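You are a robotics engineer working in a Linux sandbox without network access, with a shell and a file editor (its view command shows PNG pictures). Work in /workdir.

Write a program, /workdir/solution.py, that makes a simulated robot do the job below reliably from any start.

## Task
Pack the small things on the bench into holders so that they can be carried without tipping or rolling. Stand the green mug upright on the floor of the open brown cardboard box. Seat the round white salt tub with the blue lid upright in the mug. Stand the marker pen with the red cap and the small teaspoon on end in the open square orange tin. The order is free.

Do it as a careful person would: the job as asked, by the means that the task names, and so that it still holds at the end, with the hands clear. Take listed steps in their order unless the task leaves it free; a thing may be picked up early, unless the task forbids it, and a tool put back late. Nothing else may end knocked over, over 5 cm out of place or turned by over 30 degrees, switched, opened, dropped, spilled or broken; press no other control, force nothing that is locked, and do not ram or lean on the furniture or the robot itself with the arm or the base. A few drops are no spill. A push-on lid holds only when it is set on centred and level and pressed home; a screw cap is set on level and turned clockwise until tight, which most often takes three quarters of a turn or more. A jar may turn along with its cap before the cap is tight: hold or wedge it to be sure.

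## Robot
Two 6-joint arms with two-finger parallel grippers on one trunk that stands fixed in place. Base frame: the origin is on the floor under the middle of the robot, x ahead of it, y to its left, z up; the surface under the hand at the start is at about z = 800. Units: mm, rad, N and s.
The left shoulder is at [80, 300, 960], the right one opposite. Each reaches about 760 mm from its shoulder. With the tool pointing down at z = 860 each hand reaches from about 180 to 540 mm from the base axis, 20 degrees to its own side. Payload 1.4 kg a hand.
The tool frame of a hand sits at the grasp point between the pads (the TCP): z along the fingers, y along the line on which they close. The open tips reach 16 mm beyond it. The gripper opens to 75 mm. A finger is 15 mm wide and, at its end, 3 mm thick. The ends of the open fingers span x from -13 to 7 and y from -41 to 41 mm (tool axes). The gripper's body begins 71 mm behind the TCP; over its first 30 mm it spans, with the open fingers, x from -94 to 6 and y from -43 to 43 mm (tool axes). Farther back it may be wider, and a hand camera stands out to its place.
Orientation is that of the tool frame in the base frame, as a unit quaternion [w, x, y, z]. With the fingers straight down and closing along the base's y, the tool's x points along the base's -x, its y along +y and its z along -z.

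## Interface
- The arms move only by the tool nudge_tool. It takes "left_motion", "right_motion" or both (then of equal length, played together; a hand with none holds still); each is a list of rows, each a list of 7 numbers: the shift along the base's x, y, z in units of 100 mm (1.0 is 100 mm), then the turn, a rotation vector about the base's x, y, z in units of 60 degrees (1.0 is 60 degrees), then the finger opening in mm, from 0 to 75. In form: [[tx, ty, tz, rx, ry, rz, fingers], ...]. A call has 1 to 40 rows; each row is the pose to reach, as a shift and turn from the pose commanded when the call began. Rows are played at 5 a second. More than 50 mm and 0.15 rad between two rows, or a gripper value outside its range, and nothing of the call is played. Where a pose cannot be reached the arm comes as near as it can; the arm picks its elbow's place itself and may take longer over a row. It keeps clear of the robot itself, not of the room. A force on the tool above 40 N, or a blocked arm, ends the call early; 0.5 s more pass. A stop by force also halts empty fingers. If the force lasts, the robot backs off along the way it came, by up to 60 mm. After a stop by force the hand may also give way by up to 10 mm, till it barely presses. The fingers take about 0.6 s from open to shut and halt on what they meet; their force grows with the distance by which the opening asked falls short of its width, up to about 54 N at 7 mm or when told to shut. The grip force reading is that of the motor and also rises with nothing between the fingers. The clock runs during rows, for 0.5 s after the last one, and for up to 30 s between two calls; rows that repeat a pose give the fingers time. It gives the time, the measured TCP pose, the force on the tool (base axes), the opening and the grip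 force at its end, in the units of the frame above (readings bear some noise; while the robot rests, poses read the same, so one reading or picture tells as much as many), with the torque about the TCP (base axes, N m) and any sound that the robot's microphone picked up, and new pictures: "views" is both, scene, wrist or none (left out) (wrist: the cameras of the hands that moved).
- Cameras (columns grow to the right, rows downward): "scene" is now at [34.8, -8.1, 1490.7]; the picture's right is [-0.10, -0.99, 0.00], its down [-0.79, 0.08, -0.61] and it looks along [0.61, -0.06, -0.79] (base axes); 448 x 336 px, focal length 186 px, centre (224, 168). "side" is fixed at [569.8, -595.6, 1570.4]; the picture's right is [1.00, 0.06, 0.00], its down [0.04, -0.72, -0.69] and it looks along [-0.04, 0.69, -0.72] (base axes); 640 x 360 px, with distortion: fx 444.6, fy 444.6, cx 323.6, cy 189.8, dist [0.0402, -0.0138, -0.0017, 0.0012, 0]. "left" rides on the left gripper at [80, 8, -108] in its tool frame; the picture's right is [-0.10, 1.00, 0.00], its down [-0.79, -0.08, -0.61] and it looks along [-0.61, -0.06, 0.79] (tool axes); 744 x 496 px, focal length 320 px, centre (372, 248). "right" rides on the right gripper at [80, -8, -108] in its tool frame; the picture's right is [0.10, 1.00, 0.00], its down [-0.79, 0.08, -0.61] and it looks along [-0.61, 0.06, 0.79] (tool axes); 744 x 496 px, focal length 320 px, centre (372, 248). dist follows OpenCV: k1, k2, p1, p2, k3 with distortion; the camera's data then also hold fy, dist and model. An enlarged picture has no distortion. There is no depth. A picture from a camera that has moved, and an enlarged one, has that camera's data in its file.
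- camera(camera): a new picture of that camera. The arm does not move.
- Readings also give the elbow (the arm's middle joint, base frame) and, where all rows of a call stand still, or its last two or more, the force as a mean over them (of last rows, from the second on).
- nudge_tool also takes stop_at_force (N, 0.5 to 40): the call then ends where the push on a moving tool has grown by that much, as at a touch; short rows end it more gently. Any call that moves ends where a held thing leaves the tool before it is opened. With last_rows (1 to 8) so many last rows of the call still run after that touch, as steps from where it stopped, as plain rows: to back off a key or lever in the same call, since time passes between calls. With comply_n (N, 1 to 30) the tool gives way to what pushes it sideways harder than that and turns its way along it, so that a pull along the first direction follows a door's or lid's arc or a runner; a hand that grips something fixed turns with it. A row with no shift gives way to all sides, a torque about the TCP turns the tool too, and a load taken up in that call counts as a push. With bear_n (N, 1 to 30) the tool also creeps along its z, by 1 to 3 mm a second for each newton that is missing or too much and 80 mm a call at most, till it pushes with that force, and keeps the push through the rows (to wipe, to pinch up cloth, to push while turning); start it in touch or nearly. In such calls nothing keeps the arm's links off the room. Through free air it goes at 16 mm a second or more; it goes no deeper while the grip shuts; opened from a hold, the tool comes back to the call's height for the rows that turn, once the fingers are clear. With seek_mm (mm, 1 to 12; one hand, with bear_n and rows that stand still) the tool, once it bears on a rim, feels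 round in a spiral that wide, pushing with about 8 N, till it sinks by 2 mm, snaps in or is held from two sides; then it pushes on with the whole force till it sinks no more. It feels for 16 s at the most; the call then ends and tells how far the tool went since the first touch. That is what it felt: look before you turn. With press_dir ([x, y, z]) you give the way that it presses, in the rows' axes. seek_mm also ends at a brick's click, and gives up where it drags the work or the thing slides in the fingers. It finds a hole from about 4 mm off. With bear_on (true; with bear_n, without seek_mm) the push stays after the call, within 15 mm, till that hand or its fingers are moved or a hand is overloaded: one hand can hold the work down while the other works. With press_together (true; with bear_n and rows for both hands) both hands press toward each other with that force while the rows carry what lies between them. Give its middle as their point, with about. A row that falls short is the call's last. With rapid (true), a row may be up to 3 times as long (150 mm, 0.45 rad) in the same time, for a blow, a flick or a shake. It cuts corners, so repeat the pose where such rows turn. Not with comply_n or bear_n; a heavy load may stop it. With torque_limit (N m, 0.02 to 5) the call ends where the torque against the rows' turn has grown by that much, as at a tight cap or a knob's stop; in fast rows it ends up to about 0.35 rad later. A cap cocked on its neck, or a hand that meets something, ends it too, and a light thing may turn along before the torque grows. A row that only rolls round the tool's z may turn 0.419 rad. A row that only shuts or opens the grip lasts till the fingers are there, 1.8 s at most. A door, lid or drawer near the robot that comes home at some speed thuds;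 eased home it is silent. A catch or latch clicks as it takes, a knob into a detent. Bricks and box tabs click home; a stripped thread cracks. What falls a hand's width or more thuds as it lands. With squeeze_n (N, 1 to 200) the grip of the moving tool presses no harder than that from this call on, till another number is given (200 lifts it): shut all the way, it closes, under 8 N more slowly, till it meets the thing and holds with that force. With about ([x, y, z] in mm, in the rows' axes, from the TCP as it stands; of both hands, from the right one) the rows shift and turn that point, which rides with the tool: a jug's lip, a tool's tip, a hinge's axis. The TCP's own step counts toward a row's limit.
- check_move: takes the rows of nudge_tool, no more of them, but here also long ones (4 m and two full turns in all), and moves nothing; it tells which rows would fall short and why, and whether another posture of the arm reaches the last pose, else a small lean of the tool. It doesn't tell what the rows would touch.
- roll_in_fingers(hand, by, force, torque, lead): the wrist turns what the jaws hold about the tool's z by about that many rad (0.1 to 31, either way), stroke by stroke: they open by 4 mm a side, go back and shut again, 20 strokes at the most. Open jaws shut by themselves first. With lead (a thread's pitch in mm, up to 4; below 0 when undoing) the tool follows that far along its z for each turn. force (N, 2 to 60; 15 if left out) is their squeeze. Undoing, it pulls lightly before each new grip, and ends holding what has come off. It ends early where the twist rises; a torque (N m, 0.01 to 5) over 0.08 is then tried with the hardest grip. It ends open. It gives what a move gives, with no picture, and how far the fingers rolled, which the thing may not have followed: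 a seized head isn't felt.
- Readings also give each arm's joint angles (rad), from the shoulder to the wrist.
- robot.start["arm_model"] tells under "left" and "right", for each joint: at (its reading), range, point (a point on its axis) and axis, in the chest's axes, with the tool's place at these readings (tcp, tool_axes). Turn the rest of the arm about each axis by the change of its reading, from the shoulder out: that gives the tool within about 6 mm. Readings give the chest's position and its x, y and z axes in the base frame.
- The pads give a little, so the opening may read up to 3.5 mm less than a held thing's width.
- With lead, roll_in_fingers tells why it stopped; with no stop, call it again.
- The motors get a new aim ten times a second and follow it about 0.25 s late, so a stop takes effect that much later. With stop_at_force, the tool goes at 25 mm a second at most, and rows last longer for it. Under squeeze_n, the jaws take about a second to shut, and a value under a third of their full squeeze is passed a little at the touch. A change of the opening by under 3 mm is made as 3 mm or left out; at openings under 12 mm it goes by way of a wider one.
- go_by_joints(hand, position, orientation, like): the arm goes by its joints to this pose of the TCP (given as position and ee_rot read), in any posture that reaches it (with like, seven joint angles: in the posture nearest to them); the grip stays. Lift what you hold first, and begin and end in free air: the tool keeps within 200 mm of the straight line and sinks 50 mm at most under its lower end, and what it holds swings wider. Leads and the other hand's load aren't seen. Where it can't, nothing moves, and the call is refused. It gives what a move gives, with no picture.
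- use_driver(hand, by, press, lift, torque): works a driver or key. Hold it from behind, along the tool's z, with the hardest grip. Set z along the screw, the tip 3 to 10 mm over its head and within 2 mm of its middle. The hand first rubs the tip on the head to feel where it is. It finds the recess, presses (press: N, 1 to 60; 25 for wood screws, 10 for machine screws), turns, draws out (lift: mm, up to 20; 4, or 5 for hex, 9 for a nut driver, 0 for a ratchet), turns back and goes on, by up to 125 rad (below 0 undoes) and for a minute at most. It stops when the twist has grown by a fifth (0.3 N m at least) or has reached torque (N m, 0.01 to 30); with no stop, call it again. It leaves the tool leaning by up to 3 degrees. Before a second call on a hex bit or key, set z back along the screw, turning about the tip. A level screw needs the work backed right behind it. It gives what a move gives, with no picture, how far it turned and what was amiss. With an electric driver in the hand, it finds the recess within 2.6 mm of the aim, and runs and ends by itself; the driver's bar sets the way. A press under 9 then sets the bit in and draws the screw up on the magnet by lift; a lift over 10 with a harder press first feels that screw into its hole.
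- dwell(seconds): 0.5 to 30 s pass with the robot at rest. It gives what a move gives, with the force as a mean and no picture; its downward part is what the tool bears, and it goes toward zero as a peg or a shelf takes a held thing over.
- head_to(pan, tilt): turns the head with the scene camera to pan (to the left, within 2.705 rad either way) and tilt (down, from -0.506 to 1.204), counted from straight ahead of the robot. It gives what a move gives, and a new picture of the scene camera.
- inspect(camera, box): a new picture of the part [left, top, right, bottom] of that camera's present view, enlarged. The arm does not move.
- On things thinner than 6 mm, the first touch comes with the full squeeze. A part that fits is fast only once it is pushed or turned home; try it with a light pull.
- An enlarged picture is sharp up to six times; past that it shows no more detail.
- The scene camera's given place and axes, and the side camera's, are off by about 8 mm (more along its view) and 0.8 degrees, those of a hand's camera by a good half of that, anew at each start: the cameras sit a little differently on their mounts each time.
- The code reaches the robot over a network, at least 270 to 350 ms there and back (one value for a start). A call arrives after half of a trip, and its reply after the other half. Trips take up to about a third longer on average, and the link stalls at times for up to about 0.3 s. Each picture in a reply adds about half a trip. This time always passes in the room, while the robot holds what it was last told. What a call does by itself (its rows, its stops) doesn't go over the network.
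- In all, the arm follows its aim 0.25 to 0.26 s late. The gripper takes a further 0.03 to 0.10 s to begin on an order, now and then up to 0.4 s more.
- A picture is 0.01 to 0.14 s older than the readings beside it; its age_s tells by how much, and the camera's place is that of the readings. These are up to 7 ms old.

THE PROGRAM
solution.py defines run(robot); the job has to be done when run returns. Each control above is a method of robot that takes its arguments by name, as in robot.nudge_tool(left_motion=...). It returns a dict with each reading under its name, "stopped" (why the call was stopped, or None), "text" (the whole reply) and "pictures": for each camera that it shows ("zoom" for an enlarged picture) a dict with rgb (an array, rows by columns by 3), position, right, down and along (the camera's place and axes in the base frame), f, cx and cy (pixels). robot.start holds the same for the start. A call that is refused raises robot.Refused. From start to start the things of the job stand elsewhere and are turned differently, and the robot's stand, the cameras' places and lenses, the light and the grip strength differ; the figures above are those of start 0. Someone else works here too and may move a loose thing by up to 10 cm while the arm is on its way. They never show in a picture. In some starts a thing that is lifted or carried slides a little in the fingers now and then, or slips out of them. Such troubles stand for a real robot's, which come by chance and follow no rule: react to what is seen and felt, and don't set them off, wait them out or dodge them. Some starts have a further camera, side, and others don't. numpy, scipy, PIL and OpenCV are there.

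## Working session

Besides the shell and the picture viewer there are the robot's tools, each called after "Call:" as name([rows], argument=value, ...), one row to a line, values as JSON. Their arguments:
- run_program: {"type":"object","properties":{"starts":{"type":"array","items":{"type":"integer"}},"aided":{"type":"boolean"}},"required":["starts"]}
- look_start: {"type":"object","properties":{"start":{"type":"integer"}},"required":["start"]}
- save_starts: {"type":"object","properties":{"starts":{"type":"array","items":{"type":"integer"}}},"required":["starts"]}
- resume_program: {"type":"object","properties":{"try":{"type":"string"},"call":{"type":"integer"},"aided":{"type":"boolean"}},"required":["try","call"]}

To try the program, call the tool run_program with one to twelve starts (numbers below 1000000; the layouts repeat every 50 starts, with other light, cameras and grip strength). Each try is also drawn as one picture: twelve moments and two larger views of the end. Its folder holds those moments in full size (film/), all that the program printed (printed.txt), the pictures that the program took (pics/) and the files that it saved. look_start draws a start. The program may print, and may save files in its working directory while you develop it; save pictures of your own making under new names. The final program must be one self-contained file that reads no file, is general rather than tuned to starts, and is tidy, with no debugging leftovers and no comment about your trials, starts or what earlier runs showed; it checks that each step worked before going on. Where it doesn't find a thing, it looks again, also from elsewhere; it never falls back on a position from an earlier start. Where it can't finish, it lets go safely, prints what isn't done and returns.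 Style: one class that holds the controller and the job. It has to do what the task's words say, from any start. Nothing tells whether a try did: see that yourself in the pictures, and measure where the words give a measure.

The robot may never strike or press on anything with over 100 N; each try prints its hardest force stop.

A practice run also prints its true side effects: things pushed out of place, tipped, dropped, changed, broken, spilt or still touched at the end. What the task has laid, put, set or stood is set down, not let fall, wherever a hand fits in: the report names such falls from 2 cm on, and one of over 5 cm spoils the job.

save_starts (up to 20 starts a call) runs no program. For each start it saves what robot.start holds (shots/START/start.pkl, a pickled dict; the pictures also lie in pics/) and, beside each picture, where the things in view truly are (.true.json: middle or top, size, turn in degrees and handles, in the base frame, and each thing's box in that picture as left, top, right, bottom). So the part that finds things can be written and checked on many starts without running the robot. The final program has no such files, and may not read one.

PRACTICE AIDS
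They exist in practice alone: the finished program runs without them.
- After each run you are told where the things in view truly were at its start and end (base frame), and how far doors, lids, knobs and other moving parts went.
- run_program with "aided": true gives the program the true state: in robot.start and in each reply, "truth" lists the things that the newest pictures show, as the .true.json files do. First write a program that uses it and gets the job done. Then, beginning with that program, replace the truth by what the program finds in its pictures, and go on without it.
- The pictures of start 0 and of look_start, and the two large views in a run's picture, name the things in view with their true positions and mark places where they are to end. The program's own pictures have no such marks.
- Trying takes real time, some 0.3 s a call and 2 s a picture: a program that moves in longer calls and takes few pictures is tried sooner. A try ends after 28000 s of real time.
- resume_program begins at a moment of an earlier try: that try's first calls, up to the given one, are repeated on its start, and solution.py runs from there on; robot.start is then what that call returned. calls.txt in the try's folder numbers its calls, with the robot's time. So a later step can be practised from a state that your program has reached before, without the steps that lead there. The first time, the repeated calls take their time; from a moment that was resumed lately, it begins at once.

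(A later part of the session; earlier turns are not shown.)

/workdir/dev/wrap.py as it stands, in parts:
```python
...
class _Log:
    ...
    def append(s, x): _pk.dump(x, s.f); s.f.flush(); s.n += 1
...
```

View /tmp/m.jpg

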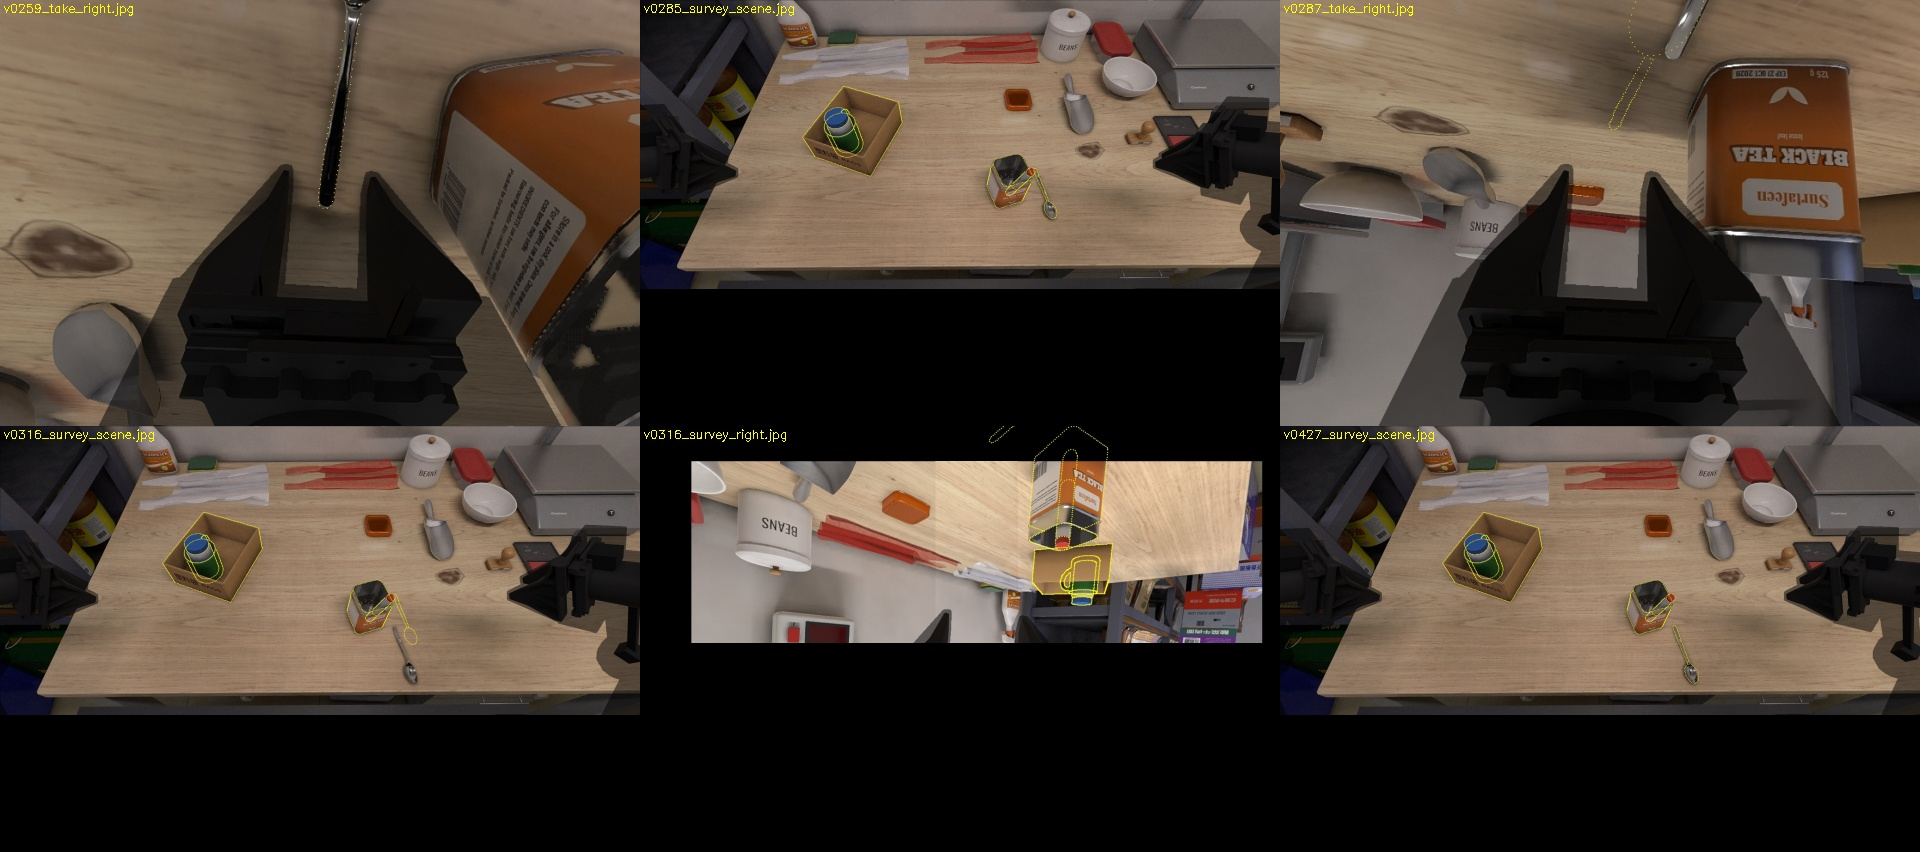

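```bash
cd /workdir/dev && cat src/30_shapes.py src/40_finding.py; cat scores.py
```

```text
# ------------------------------------------------------------------------------------ shapes

def loop(radius, height, half=(0, 0)):
    """A level circle, or with half a rectangle that has corners of this radius."""
    ring = heading((np.arange(32) + 0.5) * np.pi / 16)
    return ring * radius + np.sign(ring) * (*np.maximum(np.subtract(half, radius), 0), 0) + height * UP


def drum(*rings):
    """Points of an upright round part, given as (radius, height) pairs."""
    return np.concatenate([loop(*ring) for ring in rings])


def rod(*rings):
    """A round part of the lying pen."""
    return apply(frame(9 * UP) @ turn(LEFT, np.pi / 2), drum(*rings))


def solid(centre, half, radius=0.0, wall=None):
    """An upright prism with rounded corners; with wall it is hollow."""
    return Bunch(centre=np.array(centre), half=np.array(half), radius=radius, wall=wall)


def distance_to(body, points):
    beyond = abs(points - body.centre) - body.half
    x, y, z = beyond[..., 0] + body.radius, beyond[..., 1] + body.radius, beyond[..., 2]

    def outside(a, b):
        return np.sqrt(np.maximum(a, 0) ** 2 + np.maximum(b, 0) ** 2) + np.minimum(np.maximum(a, b), 0)

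    level = outside(x, y) - body.radius
    return outside(level if body.wall is None else np.maximum(level, -level - body.wall), z)


BALL = unit(grid(*[[-1, -0.4, 0.4, 1]] * 3))
MUG_HANDLE = np.array([[38, 0, 79], [54, 0, 80], [66, 0, 71], [71, 0, 55], [66, 0, 38],
                       [54, 0, 26], [38, 0, 21]])
SPOON_EDGE = np.array([[-70, 2.5, 2], [-63, 4.4, 2], [-35, 4, 3], [10, 2.2, 12], [29, 2.2, 13]])

# parts: coloured convex outlines; solids: for clearance; symmetry: like poses in a full turn;
# blob: size of the first part; rivals: places tried in a search; sure: score that proves a find.
THINGS = {
    "box": Bunch(
        parts=[("brown", grid([-85, 85], [-95, 95], [0, 89]))],
        solids=[solid((0, 0, 45), (85, 95, 45), wall=3)], symmetry=2, blob=85, rivals=3, sure=0.6),
    "tub": Bunch(
        parts=[("blue", drum((27, 106), (27, 121))),
               ("grey blue", drum((29.3, 3.5), (29.3, 96), (27, 106)))],
        solids=[solid((0, 0, 61), (29, 29, 61), 29)], symmetry=72, blob=22, rivals=4, sure=0.6),
    "tin": Bunch(
        parts=[("dark", loop(14, 113, (35.3, 35.3))),
               ("grey orange card", np.concatenate([loop(10, z, (36, 36)) for z in (2, 91)]))],
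        solids=[solid((0, 0, 56.5), (37, 37, 56.5), 10, wall=3)],
        symmetry=4, blob=25, rivals=20, sure=0.52),
    "mug": Bunch(
        parts=[("grey", loop(38.2, 95.4)), ("green", drum((36, 0), (38.4, 5), (38.4, 94))),
               *[("green", np.concatenate(MUG_HANDLE[i:i + 2, None] + BALL * [5.5, 7, 5.5]))
                 for i in range(6)]],
        solids=[solid((0, 0, 47.5), (39, 39, 47.5), 39, wall=4), solid((58, 0, 50), (19, 7, 36))],
        symmetry=1, blob=25, rivals=14, sure=0.55),
    "pen": Bunch(
        parts=[("red", rod((8.9, 21), (8.9, 62), (7, 67.5))), ("grey", rod((8.6, -58), (8.6, 21))),
               ("red", rod((7.5, -66.5), (8.4, -58)))],
        solids=[solid((0, 0, 9), (67.5, 9, 9))], symmetry=1, blob=10, rivals=20, sure=0.63),
    "spoon": Bunch(
        parts=[("grey", drum((21, 10.5), (10, 3)) * [1, 0.66, 1] + 49 * AHEAD),
               *[("grey orange", np.concatenate(SPOON_EDGE[i:i + 3, None] * grid([1], [-1, 1], [1])))
                 for i in (0, 2)]],
        solids=[solid((49, 0, 7), (21, 14.5, 7), 14), solid((-21, 0, 6), (49, 5, 6))],
        symmetry=1, blob=12, rivals=25, sure=0.66),
}

# The hand in its tool frame.
FINGER = np.array([[7, 0, 16], [7, 3, 16], [-5, 0, 16], [7, 0, -70], [3, 29, -60], [-80, 0, -66]])
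FINGERTIPS = np.array([[5.9, -39.5, 14.0], [5.9, 39.5, 14.0]])
PALM = grid([-94, 7], [-50, 50], [-61, -101])
HAND_LIMBS = np.array([[-9, -32, -80], [-9, 32, -80], [-78, -32, -80], [-78, 32, -80],
                       [-44, 0, -95], [-44, 0, -166], [5, 0, -115], [65, 0, -120],
                       [89, -8, -120], [89, 8, -120]])
LIMB_RADII = np.array([18, 18, 34, 12, 22, 34, 42, 45])
HAND_MIDDLE, HAND_RADIUS = np.array([[-15, 0, -100]]), 115
STAND = solid((0, 0, 420), (150, 600, 420))


def corners_of(name, pose):
    return apply(pose, np.concatenate([points for _, points in THINGS[name].parts]))


def bulk_of(name):
    """A lattice of points that fills a thing."""
    points = []
    for body in THINGS[name].solids:
        lattice = body.centre + grid(*(np.linspace(-h, h, int(h / 8) + 2) for h in body.half))
        points.append(lattice[distance_to(body, lattice) < 3])
    return np.concatenate(points)


def distance_to_things(poses, points):
    distance = np.full(points.shape[:-1], np.inf)
    for name, pose in poses.items():
        local = (points - place_of(pose)) @ pose[:3, :3]
        for body in THINGS[name].solids:
            distance = np.minimum(distance, distance_to(body, local))
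    return distance


def fingers_at(opening):
    return [(FINGER + opening / 2 * LEFT) * [1, side, 1] for side in (-1, 1)]


def limbs_of(hand, tool):
    """The ends (..., limb, 2, 3) of the capsules that make up a hand and its arm."""
    arm = solve_arm(hand, tool)
    motor = arm.points[..., 4:5, :] + 62 * arm.axes[..., 4:5, :]
    ends = np.concatenate([apply(tool, HAND_LIMBS), motor, arm.points[..., [4, 3, 2, 2, 1], :]], -2)
    return ends.reshape(ends.shape[:-2] + (-1, 2, 3))


def clearance(hand, tools, opening, obstacles):
    """The room that an arm has at each of these tool poses; fingertips may touch the bench."""
    def spread(first, last, shares):
        return np.concatenate([first + share * (last - first) for share in shares], -2)

    shares = np.linspace(0, 0.9, 14) ** 1.4
    fingers = apply(tools, np.vstack([spread(one[:3], one[3:], shares) for one in fingers_at(opening)]))
    limbs = limbs_of(hand, tools)
    balls = spread(limbs[..., :-1, 0, :], limbs[..., :-1, 1, :], (0, 0.33, 0.67, 1))
    room = np.min([distance_to_things(obstacles, balls), distance_to(STAND, balls),
                   balls[..., 2] - BENCH], axis=0)
    return np.min([distance_to_things(obstacles, fingers).min(-1),
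                   20 * (fingers[..., 2].min(-1) - BENCH + 2),
                   np.min(room - np.tile(LIMB_RADII[:-1], 4), -1) - 6,
                   distance_to(STAND, apply(tools, HAND_MIDDLE))[..., 0] - HAND_RADIUS,
                   np.min(limbs[..., :5, :, 0] - LIMB_RADII[:5, None], (-1, -2)) - TRUNK], axis=0)


def hide(view, points, margin):
    """Mark what a convex body covers in a picture as not seen."""
    if np.max((points - place_of(view.pose)) @ axis_of(view.pose, 2)) > 5:
        hull = cv2.convexHull(np.clip(project(view, points), -9999, 9999).astype(np.int32))
        cv2.fillConvexPoly(view.seen, hull, 0)
        cv2.polylines(view.seen, [hull], True, 0, 2 * margin)


# ---------------------------------------------------------------------------- finding things

# The first two shades of each colour, less those of the wood in the same camera.
COLOURS = {"wood": (0, 0), "card": (0.075, 0.095), "orange": (0.38, 0.42), "red": (0.62, -0.17),
           "green": (-0.24, 0.13), "blue": (-0.36, -0.56), "grey": (-0.115, -0.19)}
GRADES = {"dark": (0, 0, -1), "brown": (3, 9, -1)}
EDGE = np.array([[1, 2, 3, 4, 0, -4, -3, -2, -1]]) / 10
LEAST_PRESENCE = {"spoon": 0.5, "tub": 1.0}


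def colour_at(view, colours, pixels):
    """How dark or brown pixels are against the wood, or how far they have one of the named colours."""
    maps = view.colours
    if not maps:
        known = np.array(list(COLOURS.values()), np.float32)
        maps["tone"] = np.array([shades(row) - view.wood for row in blur(view.rgb, 0.9)])
        maps["nearest"] = np.array([np.argmax(row[:, :2] @ known.T - dot(known, known) / 2, -1)
                                    for row in maps["tone"]], np.uint8)
    if colours not in maps and colours in GRADES:
        grade = 0.4 + maps["tone"] @ np.float32(GRADES[colours])
        maps[colours] = np.uint8(100 * np.clip(grade, 0, 2.3))
    elif colours not in maps:
        wanted = np.uint8(100 * np.isin(list(COLOURS), colours.split()))
        maps[colours] = blur(wanted[maps["nearest"]], 0.8)
    return sample(maps[colours], pixels).astype(np.float32) / 100


def outline(view, name, pose):
    """Where colour edges of a thing should show: (colours, points, outward pixel directions)."""
    hulls, edges = [], []
    mirroring = name == "spoon" and abs(pose[2, 2]) < 0.9
    for colours, points in THINGS[name].parts:
        is_mouth, points = np.ptp(points[:, 2]) == 0, apply(pose, points)
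        if is_mouth and unit(place_of(view.pose) - points.mean(0)) @ axis_of(pose, 2) < 0.04:
            continue
        pixels = project(view, points)
        order = cv2.convexHull(pixels.astype(np.float32), returnPoints=False)[:, 0]
        order = np.append(order, order[0])
        normals = unit(np.diff(pixels[order], axis=0))[:, ::-1] * [1, -1]
        hulls.append(Bunch(colours=" ".join(COLOURS) if mirroring else colours, corners=points[order],
                           normals=normals, offsets=dot(normals, pixels[order[1:]]),
                           depth=norm(points.mean(0) - place_of(view.pose))))
    for hull in hulls:
        lengths = np.append(0, np.cumsum(norm(np.diff(hull.corners, axis=0)) + 1e-6))
        at = np.interp(np.arange(0, lengths[-1], 3.0), lengths, np.arange(len(lengths)))
        side = at.astype(int)
        points = hull.corners[side] + np.diff(hull.corners, axis=0)[side] * (at - side)[:, None]
        pixels, normals = project(view, points), hull.normals[side]
        shown = np.ones(len(points), bool)
        for other in hulls:
            alike = other.colours == hull.colours
            if other is not hull and (alike or other.depth < hull.depth):
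                probes = pixels + normals * view.f / hull.depth * (1.5 if alike else -3)
                shown &= np.max(probes @ other.normals.T - other.offsets, axis=1) > 0
        if shown.any():
            edges.append((hull.colours, points[shown], normals[shown]))
    return edges


def trace(view, name, pose, others, reach):
    """Look across a thing's expected outline, up to reach mm each way, for its true edges."""
    edges = outline(view, name, pose)
    colours = np.concatenate([[colours] * len(points) for colours, points, _ in edges])
    points, normals = (np.concatenate([edge[i] for edge in edges]) for i in (1, 2))
    rays = place_of(view.pose) - points
    scale = view.f / np.maximum(-rays @ axis_of(view.pose, 2), 1)
    offsets = np.arange(-reach - 3, reach + 3.1, 0.5)
    pixels = project(view, points)
    lines = pixels[:, None] + (normals * scale[:, None])[:, None] * offsets[:, None]
    profiles = np.zeros(lines.shape[:2], np.float32)
    for kind in set(colours):
        profiles[colours == kind] = colour_at(view, kind, lines[colours == kind])
    seen = cv2.erode(sample(view.seen, lines), np.ones((1, 9))) > 0.99
    within, beyond = (cv2.filter2D(profiles, -1, np.maximum(side * EDGE, 0)) for side in (1, -1))
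    contrast = norm(cv2.filter2D(sample(view.colours["tone"], lines), -1, EDGE))
    contrast *= contrast == cv2.dilate(contrast, np.ones((1, 7)))
    steps = (within - beyond) * seen
    faint = np.clip(within * beyond, 0, 1) * 0.6 * contrast / (contrast + 0.08) * seen
    best = np.argmax(np.maximum(steps, faint) * np.maximum(1 - 0.5 * (offsets / reach) ** 2, 0), 1)
    way = points[:, None] + unit(rays)[:, None] * np.arange(6, 220, 5.0)[:, None]
    middle = len(offsets) // 2
    shown = seen[:, middle] & (distance_to_things(others, way).min(1) > 2)
    found = np.flatnonzero(shown), best[shown]
    return Bunch(points=apply(inverse(pose), points[shown]), targets=lines[found],
                 normals=(normals / scale[:, None])[shown], share=shown.mean(),
                 sharpness=np.clip(2 * np.maximum(steps, faint)[found] - 0.3, 0, 1),
                 hits=np.clip(2 * steps[shown, middle - 4:middle + 5].max(1, initial=0) - 0.3, 0, 1),
                 filled=np.minimum(within[shown, middle - 2], 1))


def evidence_of(traces):
    """The count of outline points that show where they should, less that of the others."""
    return sum(np.sum(2 * one.hits - 1) for one in traces)


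def agreement(traces):
    """The share of an outline that shows where it should; hits all on one side count for less."""
    hits = sum(one.hits.sum() - norm((one.hits - one.hits.mean()) @ unit(one.normals)) / 2
               for one in traces if one.share)
    shown = sum(one.share for one in traces)
    return hits / (sum(len(one.hits) for one in traces) + 1e-9) * min(shown / 0.2, 1)


def fit(views, name, pose, others, spread=(30, 30, 0, 0, 0, 0.5), pivot=None, reach=8):
    """Move a thing to its edges, as freely as spread allows in the pivot's frame.

    Each picture may shift by its doubt as well.  The score, from 0 to 1, tells how well the
    pictures agree with the outline, and shown how much of the outline they can see at all.
    Whether the thing is present is a milder test, which also counts the colour inside.
    """
    pivot = frame(place_of(pose)) if pivot is None else pivot
    local, state = inverse(pivot) @ pose, np.zeros(6 + 2 * len(views))
    give = [view.doubt * view.f / norm(place_of(pose - view.pose)) for view in views]

    def unpack(values):
        moved = [Bunch(**{**vars(view), "centre": view.centre + size * shift})
                 for view, size, shift in zip(views, give, values[6:].reshape(-1, 2))]
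        return pivot @ nudged(frame(), values[:6] * spread) @ local, moved

    def misfit(step):
        guess, moved = unpack(state + step)
        return np.concatenate([dot(project(view, apply(guess, one.points)) - one.targets, one.normals)
                               for view, one in zip(moved, traces)])

    for limit in (reach, reach, reach / 2 + 1, 4, 3, 3):
        pose, moved = unpack(state)
        traces = [trace(view, name, pose, others, limit) for view in moved]
        sharpness = np.concatenate([one.sharpness for one in traces])
        value, slopes = slopes_of(misfit, np.full(len(state), 1e-3))
        step = 0 * state
        for _ in range(4):
            weighted = slopes.T * sharpness / (1 + (3 * (value + slopes @ step) / limit) ** 2) / 20
            step = np.linalg.solve(weighted @ slopes + np.eye(len(state)), -weighted @ value - state)
        state = state + step
    filled = np.concatenate([one.filled for one in traces])
    best = max(agreement([one]) * min(one.share / 0.5, 1) for one in traces)
    score = (agreement(traces) + max(agreement(traces), best)) / 2
    return Bunch(pose=pose, views=moved, evidence=evidence_of(traces), score=score,
                 traces=traces, filled=filled.sum() / (len(filled) + 1e-9),  #DBG
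                 shown=sum(one.share for one in traces),
                 present=score + filled.sum() / (len(filled) + 1e-9) > LEAST_PRESENCE.get(name, 0.8))


def search(view, name, rest):
    """Likely poses, by one picture, of a thing that rests in the given way anywhere on the bench."""
    thing, guesses = THINGS[name], []
    colours, key = thing.parts[1 if name == "mug" and rest[2, 2] < 0.9 else 0]
    middle = apply(rest, key).mean(0)
    spots = map_points()[::3, ::3] + (middle[2] - BENCH) * UP
    plan = colour_at(view, colours, project(view, spots)) * sample(view.seen, project(view, spots))
    blobs = blur(plan, thing.blob / 5) - blur(plan, thing.blob / 2)
    peaks = (blobs == cv2.dilate(blobs, np.ones((7, 7)))) & (blobs > 0.1)
    wobble = grid(*[np.linspace(-0.4, 0.4, 5) * thing.blob] * 2, [0])
    yaws = turn(UP, np.arange(0, 360 / thing.symmetry if rest[2, 2] > 0.9 else 360, 5) * DEG)

    def contrast(pose):
        gap, steps = 0.2 * thing.blob * view.f / norm(place_of(pose - view.pose)), []
        for kind, points, normals in outline(view, name, pose):
            pixels = project(view, points + wobble[:, None])
            steps.append(colour_at(view, kind, pixels - gap * normals)
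                         - colour_at(view, kind, pixels + gap * normals))
        return np.clip(np.concatenate(steps, axis=1), 0, 1).mean(1)

    for spot in spots[peaks][np.argsort(-blobs[peaks])[:thing.rivals]]:
        poses = frame(spot) @ yaws @ shifted(rest, -middle)
        table = np.array([contrast(pose) for pose in poses])
        scores, poses = table.max(1), shifted(poses, wobble[table.argmax(1)])
        best = (scores >= np.roll(scores, 1)) & (scores >= np.roll(scores, -1)) & (scores > 0.2)
        guesses += zip(scores[best], poses[best])
    return [pose for _, pose in sorted(guesses, key=lambda guess: -guess[0])[:4]]


import sys,glob,re,collections,numpy as np
H=collections.defaultdict(list)
for pat in sys.argv[1:]:
  for f in glob.glob(f'/workdir/runs/{pat}_*/out.txt'):
    for l in open(f):
        if l.startswith('  locate'):
            n=l.split()[1];l=re.sub(r'np.float\d+|array','',l)
            for p,y,s,sh in eval(l[l.index('['):])[:1]: H[n,sh>1.01].append(s)
for k in sorted(H): print(k,np.histogram(H[k],np.r_[0,.2,.3,.35,.4,.45,.5,.55,.6,.65,.7,.8,1.01])[0])
print('bins 0 .2 .3 .35 .4 .45 .5 .55 .6 .65 .7 .8')
```

```bash
cd /workdir/dev && cat src/20_views.py; cat wrap.py; cat replay.py
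```

```text
# ---------------------------------------------------------------------------------- pictures

MAP_CORNER = np.array([170.0, -640.0, BENCH])
MAP_SHAPE = (820, 1240)


def camera_pose(picture):
    axes = np.array([picture["right"], picture["down"], picture["along"]], float).T
    return frame(picture["position"], Rotation.from_matrix(axes).as_matrix())


def make_view(camera, picture):
    rgb = np.asarray(picture["rgb"], np.float32)
    return Bunch(camera=camera, rgb=rgb, pose=camera_pose(picture), f=picture["f"],
                 centre=np.array([picture["cx"], picture["cy"]]) - 0.5,
                 seen=np.ones(rgb.shape[:2], np.float32), wood=None, colours={}, doubt=1.2)


def project(view, points, pose=None):
    pose = view.pose if pose is None else pose
    local = (points - place_of(pose)) @ pose[:3, :3]
    return local[..., :2] / np.maximum(local[..., 2:], 1.0) * view.f + view.centre


def sight_lines(view, pixels):
    """Directions of pixels in the camera's own frame."""
    slopes = (np.asarray(pixels, float) - view.centre) / view.f
    return np.concatenate([slopes, np.ones_like(slopes[..., :1])], -1)


def meet_level(pose, lines, level=BENCH):
    rays = lines @ pose[:3, :3].T
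    return place_of(pose) + rays * (level - pose[2, 3]) / np.minimum(rays[..., 2:], -1e-3)


def sample(image, pixels):
    """Image values at an (n, m, 2) array of pixels; zero outside."""
    return cv2.remap(image, np.clip(pixels, -9, 9999).astype(np.float32), None, cv2.INTER_LINEAR)


def blur(image, sigma):
    return cv2.GaussianBlur(image, (0, 0), sigma)


def blur_within(image, mask, sigma):
    return blur(image * mask, sigma) / (blur(mask, sigma) + 1e-4)


def shades(rgb):
    """Log red over green, log green over blue, and log brightness."""
    logs = np.log(rgb + 6)
    return np.stack([logs[..., 0] - logs[..., 1], logs[..., 1] - logs[..., 2],
                     np.log(rgb.mean(-1) + 6)], -1)


def wood_shade(views):
    """The shades of the bare bench as one camera renders it."""
    core = grid(np.arange(360, 800, 8), np.arange(-400, 400, 8), [BENCH])[None]
    found = np.concatenate([shades(sample(blur(v.rgb, 1.5) * v.seen[..., None],
                                          project(v, core)))[0] for v in views])
    found = found[(found[:, 0] > 0.02) & (found[:, 1] > 0.02)]
    return np.median(found[found[:, 2] > np.percentile(found[:, 2], 30)], axis=0)


def map_points(rows=slice(None), columns=slice(None)):
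    x, y = np.meshgrid(np.arange(MAP_SHAPE[0])[rows], np.arange(MAP_SHAPE[1])[columns],
                       indexing="ij")
    return MAP_CORNER + np.stack([x, y, 0 * x], -1)


def grain(view, points, usable=True):
    """The wood grain at bench points, evened to unit contrast, and where it shows."""
    pixels = project(view, points)
    rgb = sample(blur(view.rgb, 0.5), pixels)
    tone = shades(blur(rgb, 1.5)) - view.wood
    bare = (usable & (sample(view.seen, pixels) > 0.99) & (abs(tone[..., 0]) < 0.07)
            & (abs(tone[..., 1] + 0.02) < 0.15) & (tone[..., 2] > -0.8))
    bare = cv2.erode(bare.astype(np.float32), np.ones((5, 5)))
    grey = np.log(rgb.mean(-1) + 6)
    fine = (blur_within(grey, bare, 0.8) - blur_within(grey, bare, 2.5)) * bare
    return fine / (np.sqrt(blur_within(fine * fine, bare, 6)) + 0.002), bare


def match_grain(view, bench_map, reach, spacing):
    """Pixels of a hand picture and the bench points whose grain they show."""
    half, eye = 18, place_of(view.pose)
    radius = min(2.6 * (eye[2] - BENCH), 420) * min(view.f / 320, 1.8)
    low = np.maximum(eye[:2] - MAP_CORNER[:2] - radius, 0).astype(int)
    points = map_points(*(slice(at, at + max(int(2 * radius), 50)) for at in low))
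    pattern, bare = grain(view, points, norm(points[..., :2] - eye[:2]) < radius)
    cover = cv2.blur(bare, (2 * half + 1,) * 2)[half:-half:spacing, half:-half:spacing]
    padded = np.pad(bench_map, reach)
    seen, found = [], []
    for i, j in np.argwhere(cover > 0.6) * spacing:
        size, (a, b) = 2 * half + 1, low + (i, j)
        score = cv2.matchTemplate(padded[a:a + size + 2 * reach, b:b + size + 2 * reach],
                                  pattern[i:i + size, j:j + size], cv2.TM_CCORR) / size ** 2
        u, v = np.unravel_index(score.argmax(), score.shape)
        if min(u, v) > 0 and max(u, v) < 2 * reach and score[u, v] > 0.13:
            before, after = score[[u - 1, u], [v, v - 1]], score[[u + 1, u], [v, v + 1]]
            peak = (u, v) + (before - after) / (2 * (before + after - 2 * score[u, v]) - 1e-9)
            seen.append(points[i + half, j + half])
            found.append(seen[-1] + np.append(peak - reach, 0))
    return project(view, np.reshape(seen, (-1, 3))), np.reshape(found, (-1, 3))


def register(view, bench_map, reach):
    """Match a hand picture to the map from its rough pose: (pixels, bench points) or None."""
    view = Bunch(**vars(view))
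    lens = np.array([[view.f, 0, view.centre[0]], [0, view.f, view.centre[1]], [0, 0, 1]])
    spacing = int(np.clip((view.pose[2, 3] - BENCH) / 12, 9, 22))
    for reach, tolerance in ((reach, 2.5), (7, 1.5), (4, 1.0)):
        pixels, points = match_grain(view, bench_map, reach, spacing)
        if len(pixels) < 25:
            return None
        agree = cv2.findHomography(pixels, points[:, :2], cv2.RANSAC, tolerance)[1][:, 0] > 0
        if agree.sum() < 15:
            return None
        pixels, points, start = pixels[agree], points[agree], inverse(view.pose)
        vector, shift = cv2.solvePnPRefineLM(points, pixels, lens, None,
                                             cv2.Rodrigues(start[:3, :3])[0], start[:3, 3:].copy())
        view.pose = inverse(frame(shift[:, 0], spin(vector[:, 0])))
    return (pixels, points) if agree.mean() > 0.7 and len(pixels) >= 30 else None


def slopes_of(function, steps):
    """A function's value at zero and its derivatives there."""
    value = function(0 * steps)
    return value, np.stack([(function(step) - value) / step.sum() for step in np.diag(steps)], -1)


def find_fingertip(grey, guess):
    """The middle of a finger's last few rows of pixels; the finger is dark and points up."""
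    left, top = np.round(guess).astype(int) - 40
    window = cv2.resize(blur(grey[top:top + 80, left:left + 80], 0.6), None, fx=4, fy=4)
    level = (np.percentile(window, 3) + np.median(window)) / 2
    _, labels, stats, _ = cv2.connectedComponentsWithStats((window < level).astype(np.uint8))
    finger = 1 + np.argmax(stats[1:, cv2.CC_STAT_AREA])
    rows, columns = np.nonzero(labels[:stats[finger, cv2.CC_STAT_TOP] + 24] == finger)
    return np.array([left + (columns.mean() - 1.5) / 4, top + (rows.mean() - 1.5) / 4])




# DEV WRAPPER
import pickle as _pk, sys as _sys, time as _time, traceback as _tb
_run = globals().get("run")
class _Log:
    def __init__(s): s.n = 0; s.f = open('log.pkl', 'wb')
    def append(s, x): _pk.dump(x, s.f); s.f.flush(); s.n += 1
    def __len__(s): return s.n
class _Proxy:
    def __init__(s, robot):
        s._r = robot; s.start = robot.start; s.Refused = robot.Refused; s.log = _Log(); s.log.append(('start', {}, s._pack(robot.start)))
    def _pack(s, o):
        o = dict(o)
        if o.get('pictures'):
            o['pictures'] = {c: dict(p, rgb=cv2.imencode('.png', np.asarray(p['rgb'], np.uint8))[1]) for c, p in o['pictures'].items()}
        return o
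    def __getattr__(s, n):
        def f(**k):
            try: o = getattr(s._r, n)(**k)
            except s.Refused as e:
                s.log.append((n, k, str(e))); raise
            s.log.append((n, k, s._pack(o)))
            if o.get('stopped') or 'out of reach' in o['text']: print('!!', len(s.log) - 1, o.get('stopped'), [l[:160] for l in o['text'].split('\n') if 'out of reach' in l])
            return o
        return f
def run(robot):
    np.set_printoptions(precision=1, suppress=True, linewidth=200)
    p = _Proxy(robot); so = _sys.stdout; _sys.stdout = out = open('out.txt', 'w', buffering=1); t = _time.process_time()
    try: _run(p)
    except Exception: _tb.print_exc(file=out); print('CRASH', _tb.format_exc()[-90:], file=so)
    finally:
        print('cpu', _time.process_time() - t, 'MB', __import__('resource').getrusage(0).ru_maxrss // 1024); _sys.stdout = so; out.close()
def _angles(p):
    c=axis_of(p,1);return '%.0f/%.0f/%.0f'%(wrap(bearing(c)-np.pi/2)/DEG,np.arctan2(-p[2,0],-p[2,2])/DEG,np.arcsin(c[2])/DEG)
def _dump(self, views, tag, poses=None):
    for v in views:
        im = np.ascontiguousarray(v.rgb.astype(np.uint8)[..., ::-1]); im[v.seen < 0.5] //= 2
        for n, p in (poses or self.poses).items():
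            for _, pts, _ in outline(v, n, p):
                for q in project(v, pts):
                    if abs(q).max() < 5000: cv2.circle(im, (int(round(q[0])), int(round(q[1]))), 1 if tag == 'survey' else 0, (0, 255, 255), -1)
        cv2.imwrite(f'v{len(self.robot.log):04d}_{tag}_{v.camera}.jpg', im)
Packer.dump = _dump
import pickle,cv2,numpy as np
def load_log(d):
    f=open(d+'/log.pkl','rb');o=[]
    try:
        while 1:o.append(pickle.load(f))
    except Exception:pass
    return o[0] if isinstance(o[0],list) else o
def unpack(o):
    o=dict(o)
    if o.get('pictures'):o['pictures']={c:dict(p,rgb=cv2.imdecode(p['rgb'],1) if p['rgb'].ndim<3 else p['rgb']) for c,p in o['pictures'].items()}
    return o
class End(BaseException):pass
class Fake:
    class Refused(Exception):pass
    def __init__(s,d,upto=10**9):
        s.log=load_log(d);s.start=unpack(s.log[0][2]);s.i=0;s.upto=upto
    def __getattr__(s,n):
        def f(**k):
            s.i+=1
            if s.i>=min(len(s.log),s.upto) or s.log[s.i][0]!=n:raise End(f'{s.i} {n}')
            if isinstance(s.log[s.i][2],str):raise s.Refused(s.log[s.i][2])
            return unpack(s.log[s.i][2])
        return f
```

```bash
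cd /workdir/dev && cat > /tmp/sc.py <<'E'
import sys,glob,re,collections,numpy as np
rows=collections.defaultdict(list)
for f in sorted(glob.glob('/workdir/runs/0[34]*_*/out.txt')):
    run=f.split('/')[3]
    if int(run[:3])<35: continue
    for l in open(f):
        if l.startswith('  locate'):
            n=l.split()[1];l=re.sub(r'np.float\d+|array','',l)
            for p,y,s,sh in eval(l[l.index('['):])[:1]: rows[n].append((run,p,y,s,sh))
for n in ('spoon',):
    R=rows[n]
    for lo,hi in((0,1.2),(1.2,9)):
        print(n,lo,hi,np.histogram([r[3] for r in R if lo<r[4]<=hi],np.r_[0,.4,.45,.5,.55,.6,.63,.66,.7,.75,.8,.9,1.01])[0])
    print('bins 0 .4 .45 .5 .55 .6 .63 .66 .7 .75 .8 .9')
    seen=set()
    for r in R:
        k=(r[0],round(r[1][0]/30),round(r[1][1]/30),r[1][2])
        if 0.5<r[3]<0.73 and k not in seen: seen.add(k);print(r)
E
python /tmp/sc.py; cat src/60_base.py
```

```text
spoon 0 1.2 [241   9   8   4   2   2   4   0   0   1   3  70]
spoon 1.2 9 [149  40  69  43   7   1   5   9  21  32 220  86]
bins 0 .4 .45 .5 .55 .6 .63 .66 .7 .75 .8 .9
('035_start104', [609.3, -201.7, 800.0], -89, 0.68, 2.96)
('035_start104', [281.8, -595.0, 800.0], 97, 0.51, 2.0)
('035_start104', [577.8, -660.4, 815.0], 78, 0.53, 0.97)
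('035_start104', [574.6, -663.7, 800.0], 98, 0.55, 1.0)
('035_start104', [284.7, 5.7, 800.0], 91, 0.53, 3.0)
('036_start104', [609.4, -202.0, 800.0], -89, 0.68, 2.96)
('036_start104', [282.8, -603.2, 800.0], 95, 0.52, 2.0)
('037_start108', [273.7, -567.5, 800.0], 95, 0.51, 2.0)
('037_start109', [235.2, 13.3, 815.0], -95, 0.51, 2.77)
('037_start111', [280.1, -566.1, 800.0], 96, 0.51, 2.0)
('037_start114', [373.1, 540.6, 800.0], -101, 0.54, 1.86)
('037_start116', [241.5, 168.4, 800.0], 90, 0.51, 2.0)
('037_start118', [279.3, 177.0, 800.0], -91, 0.51, 2.0)
('039_start121', [473.1, -339.2, 800.0], 154, 0.72, 2.0)
('039_start124', [241.9, 455.7, 800.0], -98, 0.56, 2.0)
('041_start179', [275.4, -51.7, 815.0], -88, 0.54, 2.73)
('041_start179', [275.2, 127.9, 800.0], -91, 0.51, 2.35)
('044_start204', [507.0, -235.5, 800.0], -95, 0.72, 1.54)
('047_start203', [631.2, -592.9, 800.0], 96, 0.53, 2.0)
('047_start220', [336.8, 434.6, 800.0], 92, 0.55, 2.0)
('047_start225', [423.3, -400.5, 800.0], -135, 0.57, 2.0)
('047_start229', [270.5, -146.4, 800.0], 92, 0.54, 2.0)
('047_start229', [273.0, -46.8, 815.0], -84, 0.57, 2.6)
('047_start231', [276.0, -120.6, 815.0], 86, 0.52, 2.12)
('048_start218', [370.1, -104.7, 800.0], 60, 0.7, 2.69)
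('048_start219', [436.1, -185.6, 800.0], 83, 0.66, 2.56)
('048_start222', [367.3, -245.8, 800.0], -173, 0.71, 1.31)
('048_start222', [280.2, -229.7, 800.0], -172, 0.64, 1.94)
('048_start222', [546.6, -617.4, 815.0], -9, 0.54, 1.0)
('048_start222', [254.7, 50.0, 800.0], -88, 0.6, 0.91)
('048_start222', [253.4, 35.9, 815.0], -93, 0.62, 0.79)
('048_start222', [514.3, -618.9, 815.0], -10, 0.53, 1.0)
('048_start222', [334.5, 69.1, 800.0], -90, 0.68, 2.92)
('048_start223', [526.3, -614.5, 815.0], 80, 0.51, 1.82)
# ----------------------------------------------------------------------------------- the job

WORK_AREA = grid([215, 900], [-580, 520], [BENCH, BENCH + 90])
FOCAL_LENGTHS = {"scene": (1050, 1050), "left": (560, 1300), "right": (560, 1300)}
OTHER = {"left": "right", "right": "left"}
LOOK_BACK = 65.0
MOST_TRIES = 12
LARGEST_CORRECTION = np.repeat([8.0, 0.05], 3)


class Packer:
    """Controls the robot and does the packing.  A step that goes wrong raises RuntimeError."""

    def __init__(self, robot):
        self.robot, self.state = robot, robot.start
        pictures = robot.start["pictures"]
        self.cameras = {name: make_view(name, pictures[name]) for name in FOCAL_LENGTHS}
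        self.hands = {hand: Bunch(opening=WIDE_OPEN, load=0.0, held=None, origin=None, grip=None,
                                  mount=inverse(self.reading(hand)) @ self.cameras[hand].pose,
                                  mount_error=np.zeros(3), sightings=[], model=None, misses=[])
                      for hand in SIDE}
        self.overview = self.bench_map = None
        self.poses = {}
        self.random = np.random.default_rng(0)

    # ---- readings

    def call(self, control, **arguments):
        reply = getattr(self.robot, control)(**arguments)
        if "left_position" in reply:
            self.state = reply
        return reply

    def reading(self, hand):
        w, x, y, z = self.state[hand + "_ee_rot"]
        return frame(self.state[hand + "_position"], Rotation.from_quat([x, y, z, w]).as_matrix())

    def error(self, hand, readings):
        """The learnt step from tool poses as read to where they truly are."""
        model = self.hands[hand].model
        if model is None:
            return np.zeros(readings.shape[:-2] + (6,))
        terms, angles = error_terms(hand, readings, self.hands[hand].load)
        return terms @ model.faults + likeness(angles, model.angles) @ model.rest

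    def as_true(self, hand, readings):
        return nudged(readings, self.error(hand, readings))

    def as_read(self, hand, poses, rounds=4):
        readings = poses
        for _ in range(rounds):
            readings = nudged(poses, -self.error(hand, readings))
        return readings

    def tool(self, hand):
        return self.as_true(hand, self.reading(hand))

    def others(self, name):
        return {other: pose for other, pose in self.poses.items() if other != name}

    # ---- moves

    def nudge(self, hand, steps, **options):
        """Play steps from the commanded pose as rows, with the fingers as they were last set."""
        rows = np.asarray(steps) / np.repeat([100, np.pi / 3], 3)
        rows = [row + [float(self.hands[hand].opening)] for row in rows.tolist()]
        stopped = self.call("nudge_tool", **{hand + "_motion": rows}, **options)["stopped"]
        if stopped:
            raise RuntimeError(f"the {hand} arm was stopped ({stopped})")

    def set_fingers(self, hand, opening, **options):
        self.hands[hand].opening = opening
        self.nudge(hand, np.zeros((5, 6)), **options)

    def loosen(self, hand):
        self.set_fingers(hand, min(self.state[hand + "_width"] + 20, WIDE_OPEN))

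    def brace(self, hand, readings):
        state = self.hands[hand]
        if not state.held:
            return np.zeros(6)
        centre = apply(inverse(state.grip), bulk_of(state.held).mean(0, keepdims=True))
        return bracing(hand, readings, state.load, centre)

    def unlock_elbow(self, hand):
        """An elbow that has gone past straight folds back only by way of a stretch and a nod."""
        arm = solve_arm(hand, self.reading(hand))
        out, nod = unit(arm.points[3] - arm.points[1]), 0.14 * arm.axes[3]
        swept = np.cross(nod, place_of(self.reading(hand)) - arm.points[3])
        self.nudge(hand, [np.append(8 * out, 0 * nod)])
        self.nudge(hand, [np.append(swept - 3 * out, nod)])

    def follow(self, hand, path, pace):
        """Run along a dense path of true poses at about pace mm a row, easing in and out."""
        path = within_reach(hand, self.as_read(hand, path))
        path = nudged(path, self.brace(hand, path))
        steps = step_to(path[1:], path[:-1])
        rows = np.maximum(norm(steps[:, :3]), 300 * norm(steps[:, 3:])) / pace
        rows = np.append(0, np.cumsum(rows + 1e-6))
        count = int(np.ceil(rows[-1])) + 2
        speeds = np.minimum(np.minimum(np.arange(count), np.arange(count)[::-1]) + 1, 3)
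        at = np.interp(np.cumsum(speeds) / speeds.sum() * rows[-1], rows, np.arange(len(rows)))
        index = np.minimum(at.astype(int), len(steps) - 1)
        poses = np.concatenate([path[:1], nudged(path[index], steps[index] * (at - index)[:, None])])
        for first in range(0, count, 22):
            self.nudge(hand, step_to(poses[first + 1:first + 23], poses[first]))
            if self.state[hand + "_joint angles"][3] < FOREARM_BEND - 0.05:
                self.unlock_elbow(hand)
                raise RuntimeError(f"the {hand} arm was overstretched")

    def shortfall(self, hand, goal):
        return step_to(within_reach(hand, self.as_read(hand, goal)), self.reading(hand))

    def settle(self, hand, goal, tolerance=1.5):
        """Make up for what the soft joints leave undone, unless something holds the hand back."""
        lost = np.zeros(6)
        for _ in range(5):
            step, before = self.shortfall(hand, goal), self.reading(hand)
            size = max(norm(step[:3]), 80 * norm(step[3:]))
            if size < tolerance:
                break
            step *= min(0.85, 10 / size)
            self.nudge(hand, [step])
            lost += step - step_to(self.reading(hand), before)
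            if norm(lost[:3]) > 26:
                self.nudge(hand, along(lost, np.linspace(-0.2, -1, 5)))
                raise RuntimeError(f"the {hand} hand is held back")

    def slide(self, hand, goal, pace=14):
        self.follow(hand, line(self.tool(hand), goal), pace)

    def travel(self, hand, goal):
        """Go to a pose by evenly turning joints, with the arm raised only as far as the way needs."""
        state = self.hands[hand]
        ends = solve_arm(hand, np.array([self.reading(hand), self.as_read(hand, goal)])).angles
        raises = np.linspace(0, 0.58, 9) ** 1.3 if state.held else [0, 0.08, 0.18, 0.3, 0.5]
        routes = []
        for raised in grid(raises, raises):
            stops = np.insert(ends, 1, ends - along(np.eye(6)[1], raised), axis=0)
            angles = np.concatenate([np.linspace(*stops[i:i + 2], n) for i, n in enumerate((8, 50, 8))])
            path = self.as_true(hand, pose_of_joints(hand, angles))
            room, height = clearance(hand, path, state.opening, self.poses), 0
            if state.held:
                load = apply(path @ inverse(state.grip), bulk_of(state.held))
                height = load[..., 2].min(1) - BENCH
                room = np.min([room, distance_to_things(self.poses, load).min(1), 1.2 * height], axis=0)
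            risk = 1 + (np.maximum(35 - room, 0) / 8) ** 2 + (height / 100) ** 2
            squeeze = max(min(room[0], room[-1], 15) - 7 - room.min(), 0)
            if squeeze < 12:
                routes.append((norm(np.diff(angles, axis=0)) @ risk[1:] + 10 * squeeze, path))
        if not routes:
            raise RuntimeError(f"the {hand} arm has no clear way")
        self.follow(hand, min(routes, key=lambda route: route[0])[1], 26 if state.held else 38)

    def park(self, hand):
        """Wait at the side, with the hand camera looking over the bench."""
        side = SIDE[hand]
        goal = tool_pose([295, 370 * side, 1060], -42 * DEG * side, 55 * DEG)
        if norm(place_of(goal - self.tool(hand))) > 30:
            self.travel(hand, goal)

    # ---- pictures

    def place(self, view):
        """Give a picture its true pose, and mask the robot in it."""
        view.wood = self.cameras[view.camera].wood
        tools = dict(view.tools)
        if view.camera in SIDE:
            state = self.hands[view.camera]
            tools[view.camera] = self.as_true(view.camera, view.reading)
            view.pose = tools[view.camera] @ shifted(state.mount, state.mount_error)
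        else:
            view.pose = self.cameras["scene"].pose
        for hand, tool in tools.items():
            for body in (PALM, *fingers_at(self.state[hand + "_width"])):
                hide(view, apply(tool, body), 5)
            if hand != view.camera:
                for ends, radius in zip(limbs_of(hand, tool), LIMB_RADII):
                    hide(view, np.concatenate(ends[:, None] + BALL * (radius + 6)), 3)
        return view

    def snap(self, camera, **zoom):
        reply = self.call("inspect" if zoom else "camera", camera=camera, **zoom)
        view = make_view(camera, reply["pictures"]["zoom" if zoom else camera])
        view.tools = {hand: self.tool(hand) for hand in SIDE}
        if camera in SIDE:
            view.reading = view.pose @ inverse(self.hands[camera].mount)
        return view

    def close_view(self, camera, points):
        """An enlarged picture, stitched from as many tiles as it takes to show the points."""
        wide = self.cameras[camera]
        if camera in SIDE:
            wide.pose = self.tool(camera) @ self.hands[camera].mount
        whole = np.array(wide.seen.shape[::-1])
        pixels = np.clip(project(wide, points), 0, whole - 1)
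        filling = 0.7 * wide.f * np.min(whole / (np.ptp(pixels, axis=0) + 1))
        scale = min(np.clip(filling, *FOCAL_LENGTHS[camera]) / wide.f, 6.0)
        tile = whole / scale
        counts = 1 + np.maximum(np.ceil((np.ptp(pixels, axis=0) / tile - 0.9) / 0.96), 0)
        size = tile * (1 + 0.96 * (counts - 1))
        corner = (pixels.min(0) + pixels.max(0) - size) / 2
        centre, canvas = (wide.centre - corner) * scale, tuple((size * scale).astype(int))
        total = np.zeros((*canvas[::-1], 4), np.float32)
        for index in grid(np.arange(counts[0]), np.arange(counts[1])):
            low = np.clip(corner + 0.5 + 0.96 * tile * index, 0, whole - tile)
            view = self.snap(camera, box=np.append(low, low + tile).tolist())
            ratio = wide.f * scale / view.f
            warp = np.column_stack([np.eye(2) * ratio, centre - ratio * view.centre])
            total += cv2.warpAffine(np.dstack([view.rgb, view.seen]), warp, canvas)
        view.rgb = total[..., :3] / np.maximum(total[..., 3:], 1e-3)
        view.seen, view.f, view.centre = np.float32(total[..., 3] > 0.5), wide.f * scale, centre
        view.doubt = 3.0 if camera in SIDE else 0.7
        return self.place(view)

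    # ---- calibration

    def anchor(self, view, reach=16):
        """Fix a hand picture's pose by the wood grain and learn from it, where that works."""
        match = register(view, self.bench_map, reach)
        if match is None:
            return False
        state = self.hands[view.camera]
        pixels, points = (part[::len(part) // 100 + 1] for part in match)
        terms, angles = error_terms(view.camera, view.reading, state.load)
        state.sightings.append(Bunch(
            f=view.f, centre=view.centre, reading=view.reading, pixels=pixels, terms=terms,
            lines=apply(inverse(self.overview.pose), points), angles=angles,
            mount=shifted(state.mount, state.mount_error), error=self.error(view.camera, view.reading)))
        self.adjust([view.camera], np.zeros(6))
        self.place(view)
        return True

    def adjust(self, hands, head_spread):
        """Find the poses of the hands and the head camera that best explain all grain matches."""
        def covariance(group):
            terms = np.concatenate([one.terms for one in group])
            angles = np.array([one.angles for one in group])
            shared = likeness(angles, angles) + 0.06 * np.eye(len(angles))
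            return terms @ terms.T + np.kron(shared, np.diag(UNEXPLAINED))

        def misfit(one, step):
            points = meet_level(nudged(self.overview.pose, head_step + step[:6]), one.lines)
            eye = nudged(one.reading, one.error + step[6:]) @ one.mount
            return (project(one, points, eye) - one.pixels).ravel() / 0.6

        groups = [self.hands[hand].sightings for hand in hands]
        sightings, head_step = sum(groups, []), np.zeros(6)
        priors = [np.linalg.inv(covariance(group)) for group in groups]
        prior = block_diag(np.diag((head_spread + 1e-6) ** -2), *priors)
        for _ in range(4):
            normal = prior.copy()
            pull = -prior @ np.concatenate([head_step] + [one.error for one in sightings])
            for number, one in enumerate(sightings, 1):
                value, slopes = slopes_of(partial(misfit, one), np.tile(np.repeat([1e-2, 1e-5], 3), 2))
                index = np.r_[:6, 6 * number:6 * number + 6]
                normal[np.ix_(index, index)] += slopes.T @ slopes
                pull[index] -= slopes.T @ value
            steps = np.linalg.solve(normal, pull).reshape(-1, 6)
            head_step = head_step + steps[0]
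            for one, step in zip(sightings, steps[1:]):
                one.error = one.error + step
        self.cameras["scene"].pose = self.overview.pose = nudged(self.overview.pose, head_step)
        for hand, group, weight in zip(hands, groups, priors):
            weights = weight @ np.concatenate([one.error for one in group])
            self.hands[hand].model = Bunch(
                faults=np.concatenate([one.terms for one in group]).T @ weights,
                angles=np.array([one.angles for one in group]),
                rest=weights.reshape(-1, 6) * UNEXPLAINED)

    def find_mount_error(self, hand, views):
        """How far the camera sits from its nominal place, judged by where the fingertips show."""
        mount, view = self.hands[hand].mount, views[0]
        grey = np.percentile([one.rgb.mean(-1) for one in views], 75, axis=0).astype(np.float32)
        tips = [find_fingertip(grey, guess) for guess in project(view, FINGERTIPS, mount)]
        lines = unit(sight_lines(view, tips) @ mount[:3, :3].T)
        across = np.eye(3) - lines[:, :, None] * lines[:, None, :]
        eye = np.linalg.solve(across.sum(0), np.einsum("nij,nj->i", across, FINGERTIPS))
        return eye - place_of(mount)

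    def calibrate_hand(self, hand):
        """Picture the bench from several postures and learn the arm's errors from them."""
        side, state, views = SIDE[hand], self.hands[hand], []
        for x, y, z, yaw, lean in ((400, 240, 180, -10, 5), (420, 170, 185, 30, 25),
                                   (630, 150, 215, -10, 55), (530, 70, 185, -25, 34),
                                   (340, 0, 185, -95, 15), (300, 300, 215, -45, 22)):
            self.travel(hand, tool_pose([x, side * y, BENCH + z], side * yaw * DEG, lean * DEG))
            views.append(self.snap(hand))
        self.park(hand)
        state.mount_error = self.find_mount_error(hand, views)
        self.cameras[hand].wood = wood_shade(views)
        for _ in range(2):
            views = [view for view in views
                     if not self.anchor(self.place(view), 40 if state.model else 75)]
        print(hand, 'mount', state.mount_error, 'unmatched', [place_of(v.reading) for v in views])  #DBG
        if len(state.sightings) < 2:
            raise RuntimeError(f"the {hand} camera does not recognise the bench")
        self.anchor(self.close_view(hand, grid([400, 620], [0, 200 * side], [BENCH])), 40)

    def calibrate(self):
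        """Map the bench with the head camera and learn the errors of the cameras and arms."""
        self.poses = {}
        for hand, state in self.hands.items():
            state.sightings, state.model = [], None
            self.slide(hand, shifted(self.tool(hand), 95 * UP), 30)
            self.park(hand)
        head = make_view("scene", self.call("head_to", pan=0.0, tilt=0.95)["pictures"]["scene"])
        head.wood, self.cameras["scene"] = wood_shade([head]), head
        self.overview = self.close_view("scene", WORK_AREA)
        self.locate(("box", "tub", "mug"), [self.overview])
        heights = [fit([self.overview], name, pose, self.others(name), spread=(30, 30, 30, 0, 0, 0.5),
                       reach=12).pose[2, 3] - pose[2, 3] for name, pose in self.poses.items()]
        print('heights', np.array(heights))  #DBG
        if heights:
            head.pose = self.overview.pose = shifted(head.pose, -np.median(heights) * UP)
        self.poses, self.bench_map = {}, grain(self.overview, map_points())[0]
        for hand in SIDE:
            self.calibrate_hand(hand)
        self.adjust(list(SIDE), np.array([7, 7, 2 if heights else 9] + [0.6 * DEG] * 3))
        self.bench_map = grain(self.overview, map_points())[0]
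        self.locate(THINGS, [self.overview])
```

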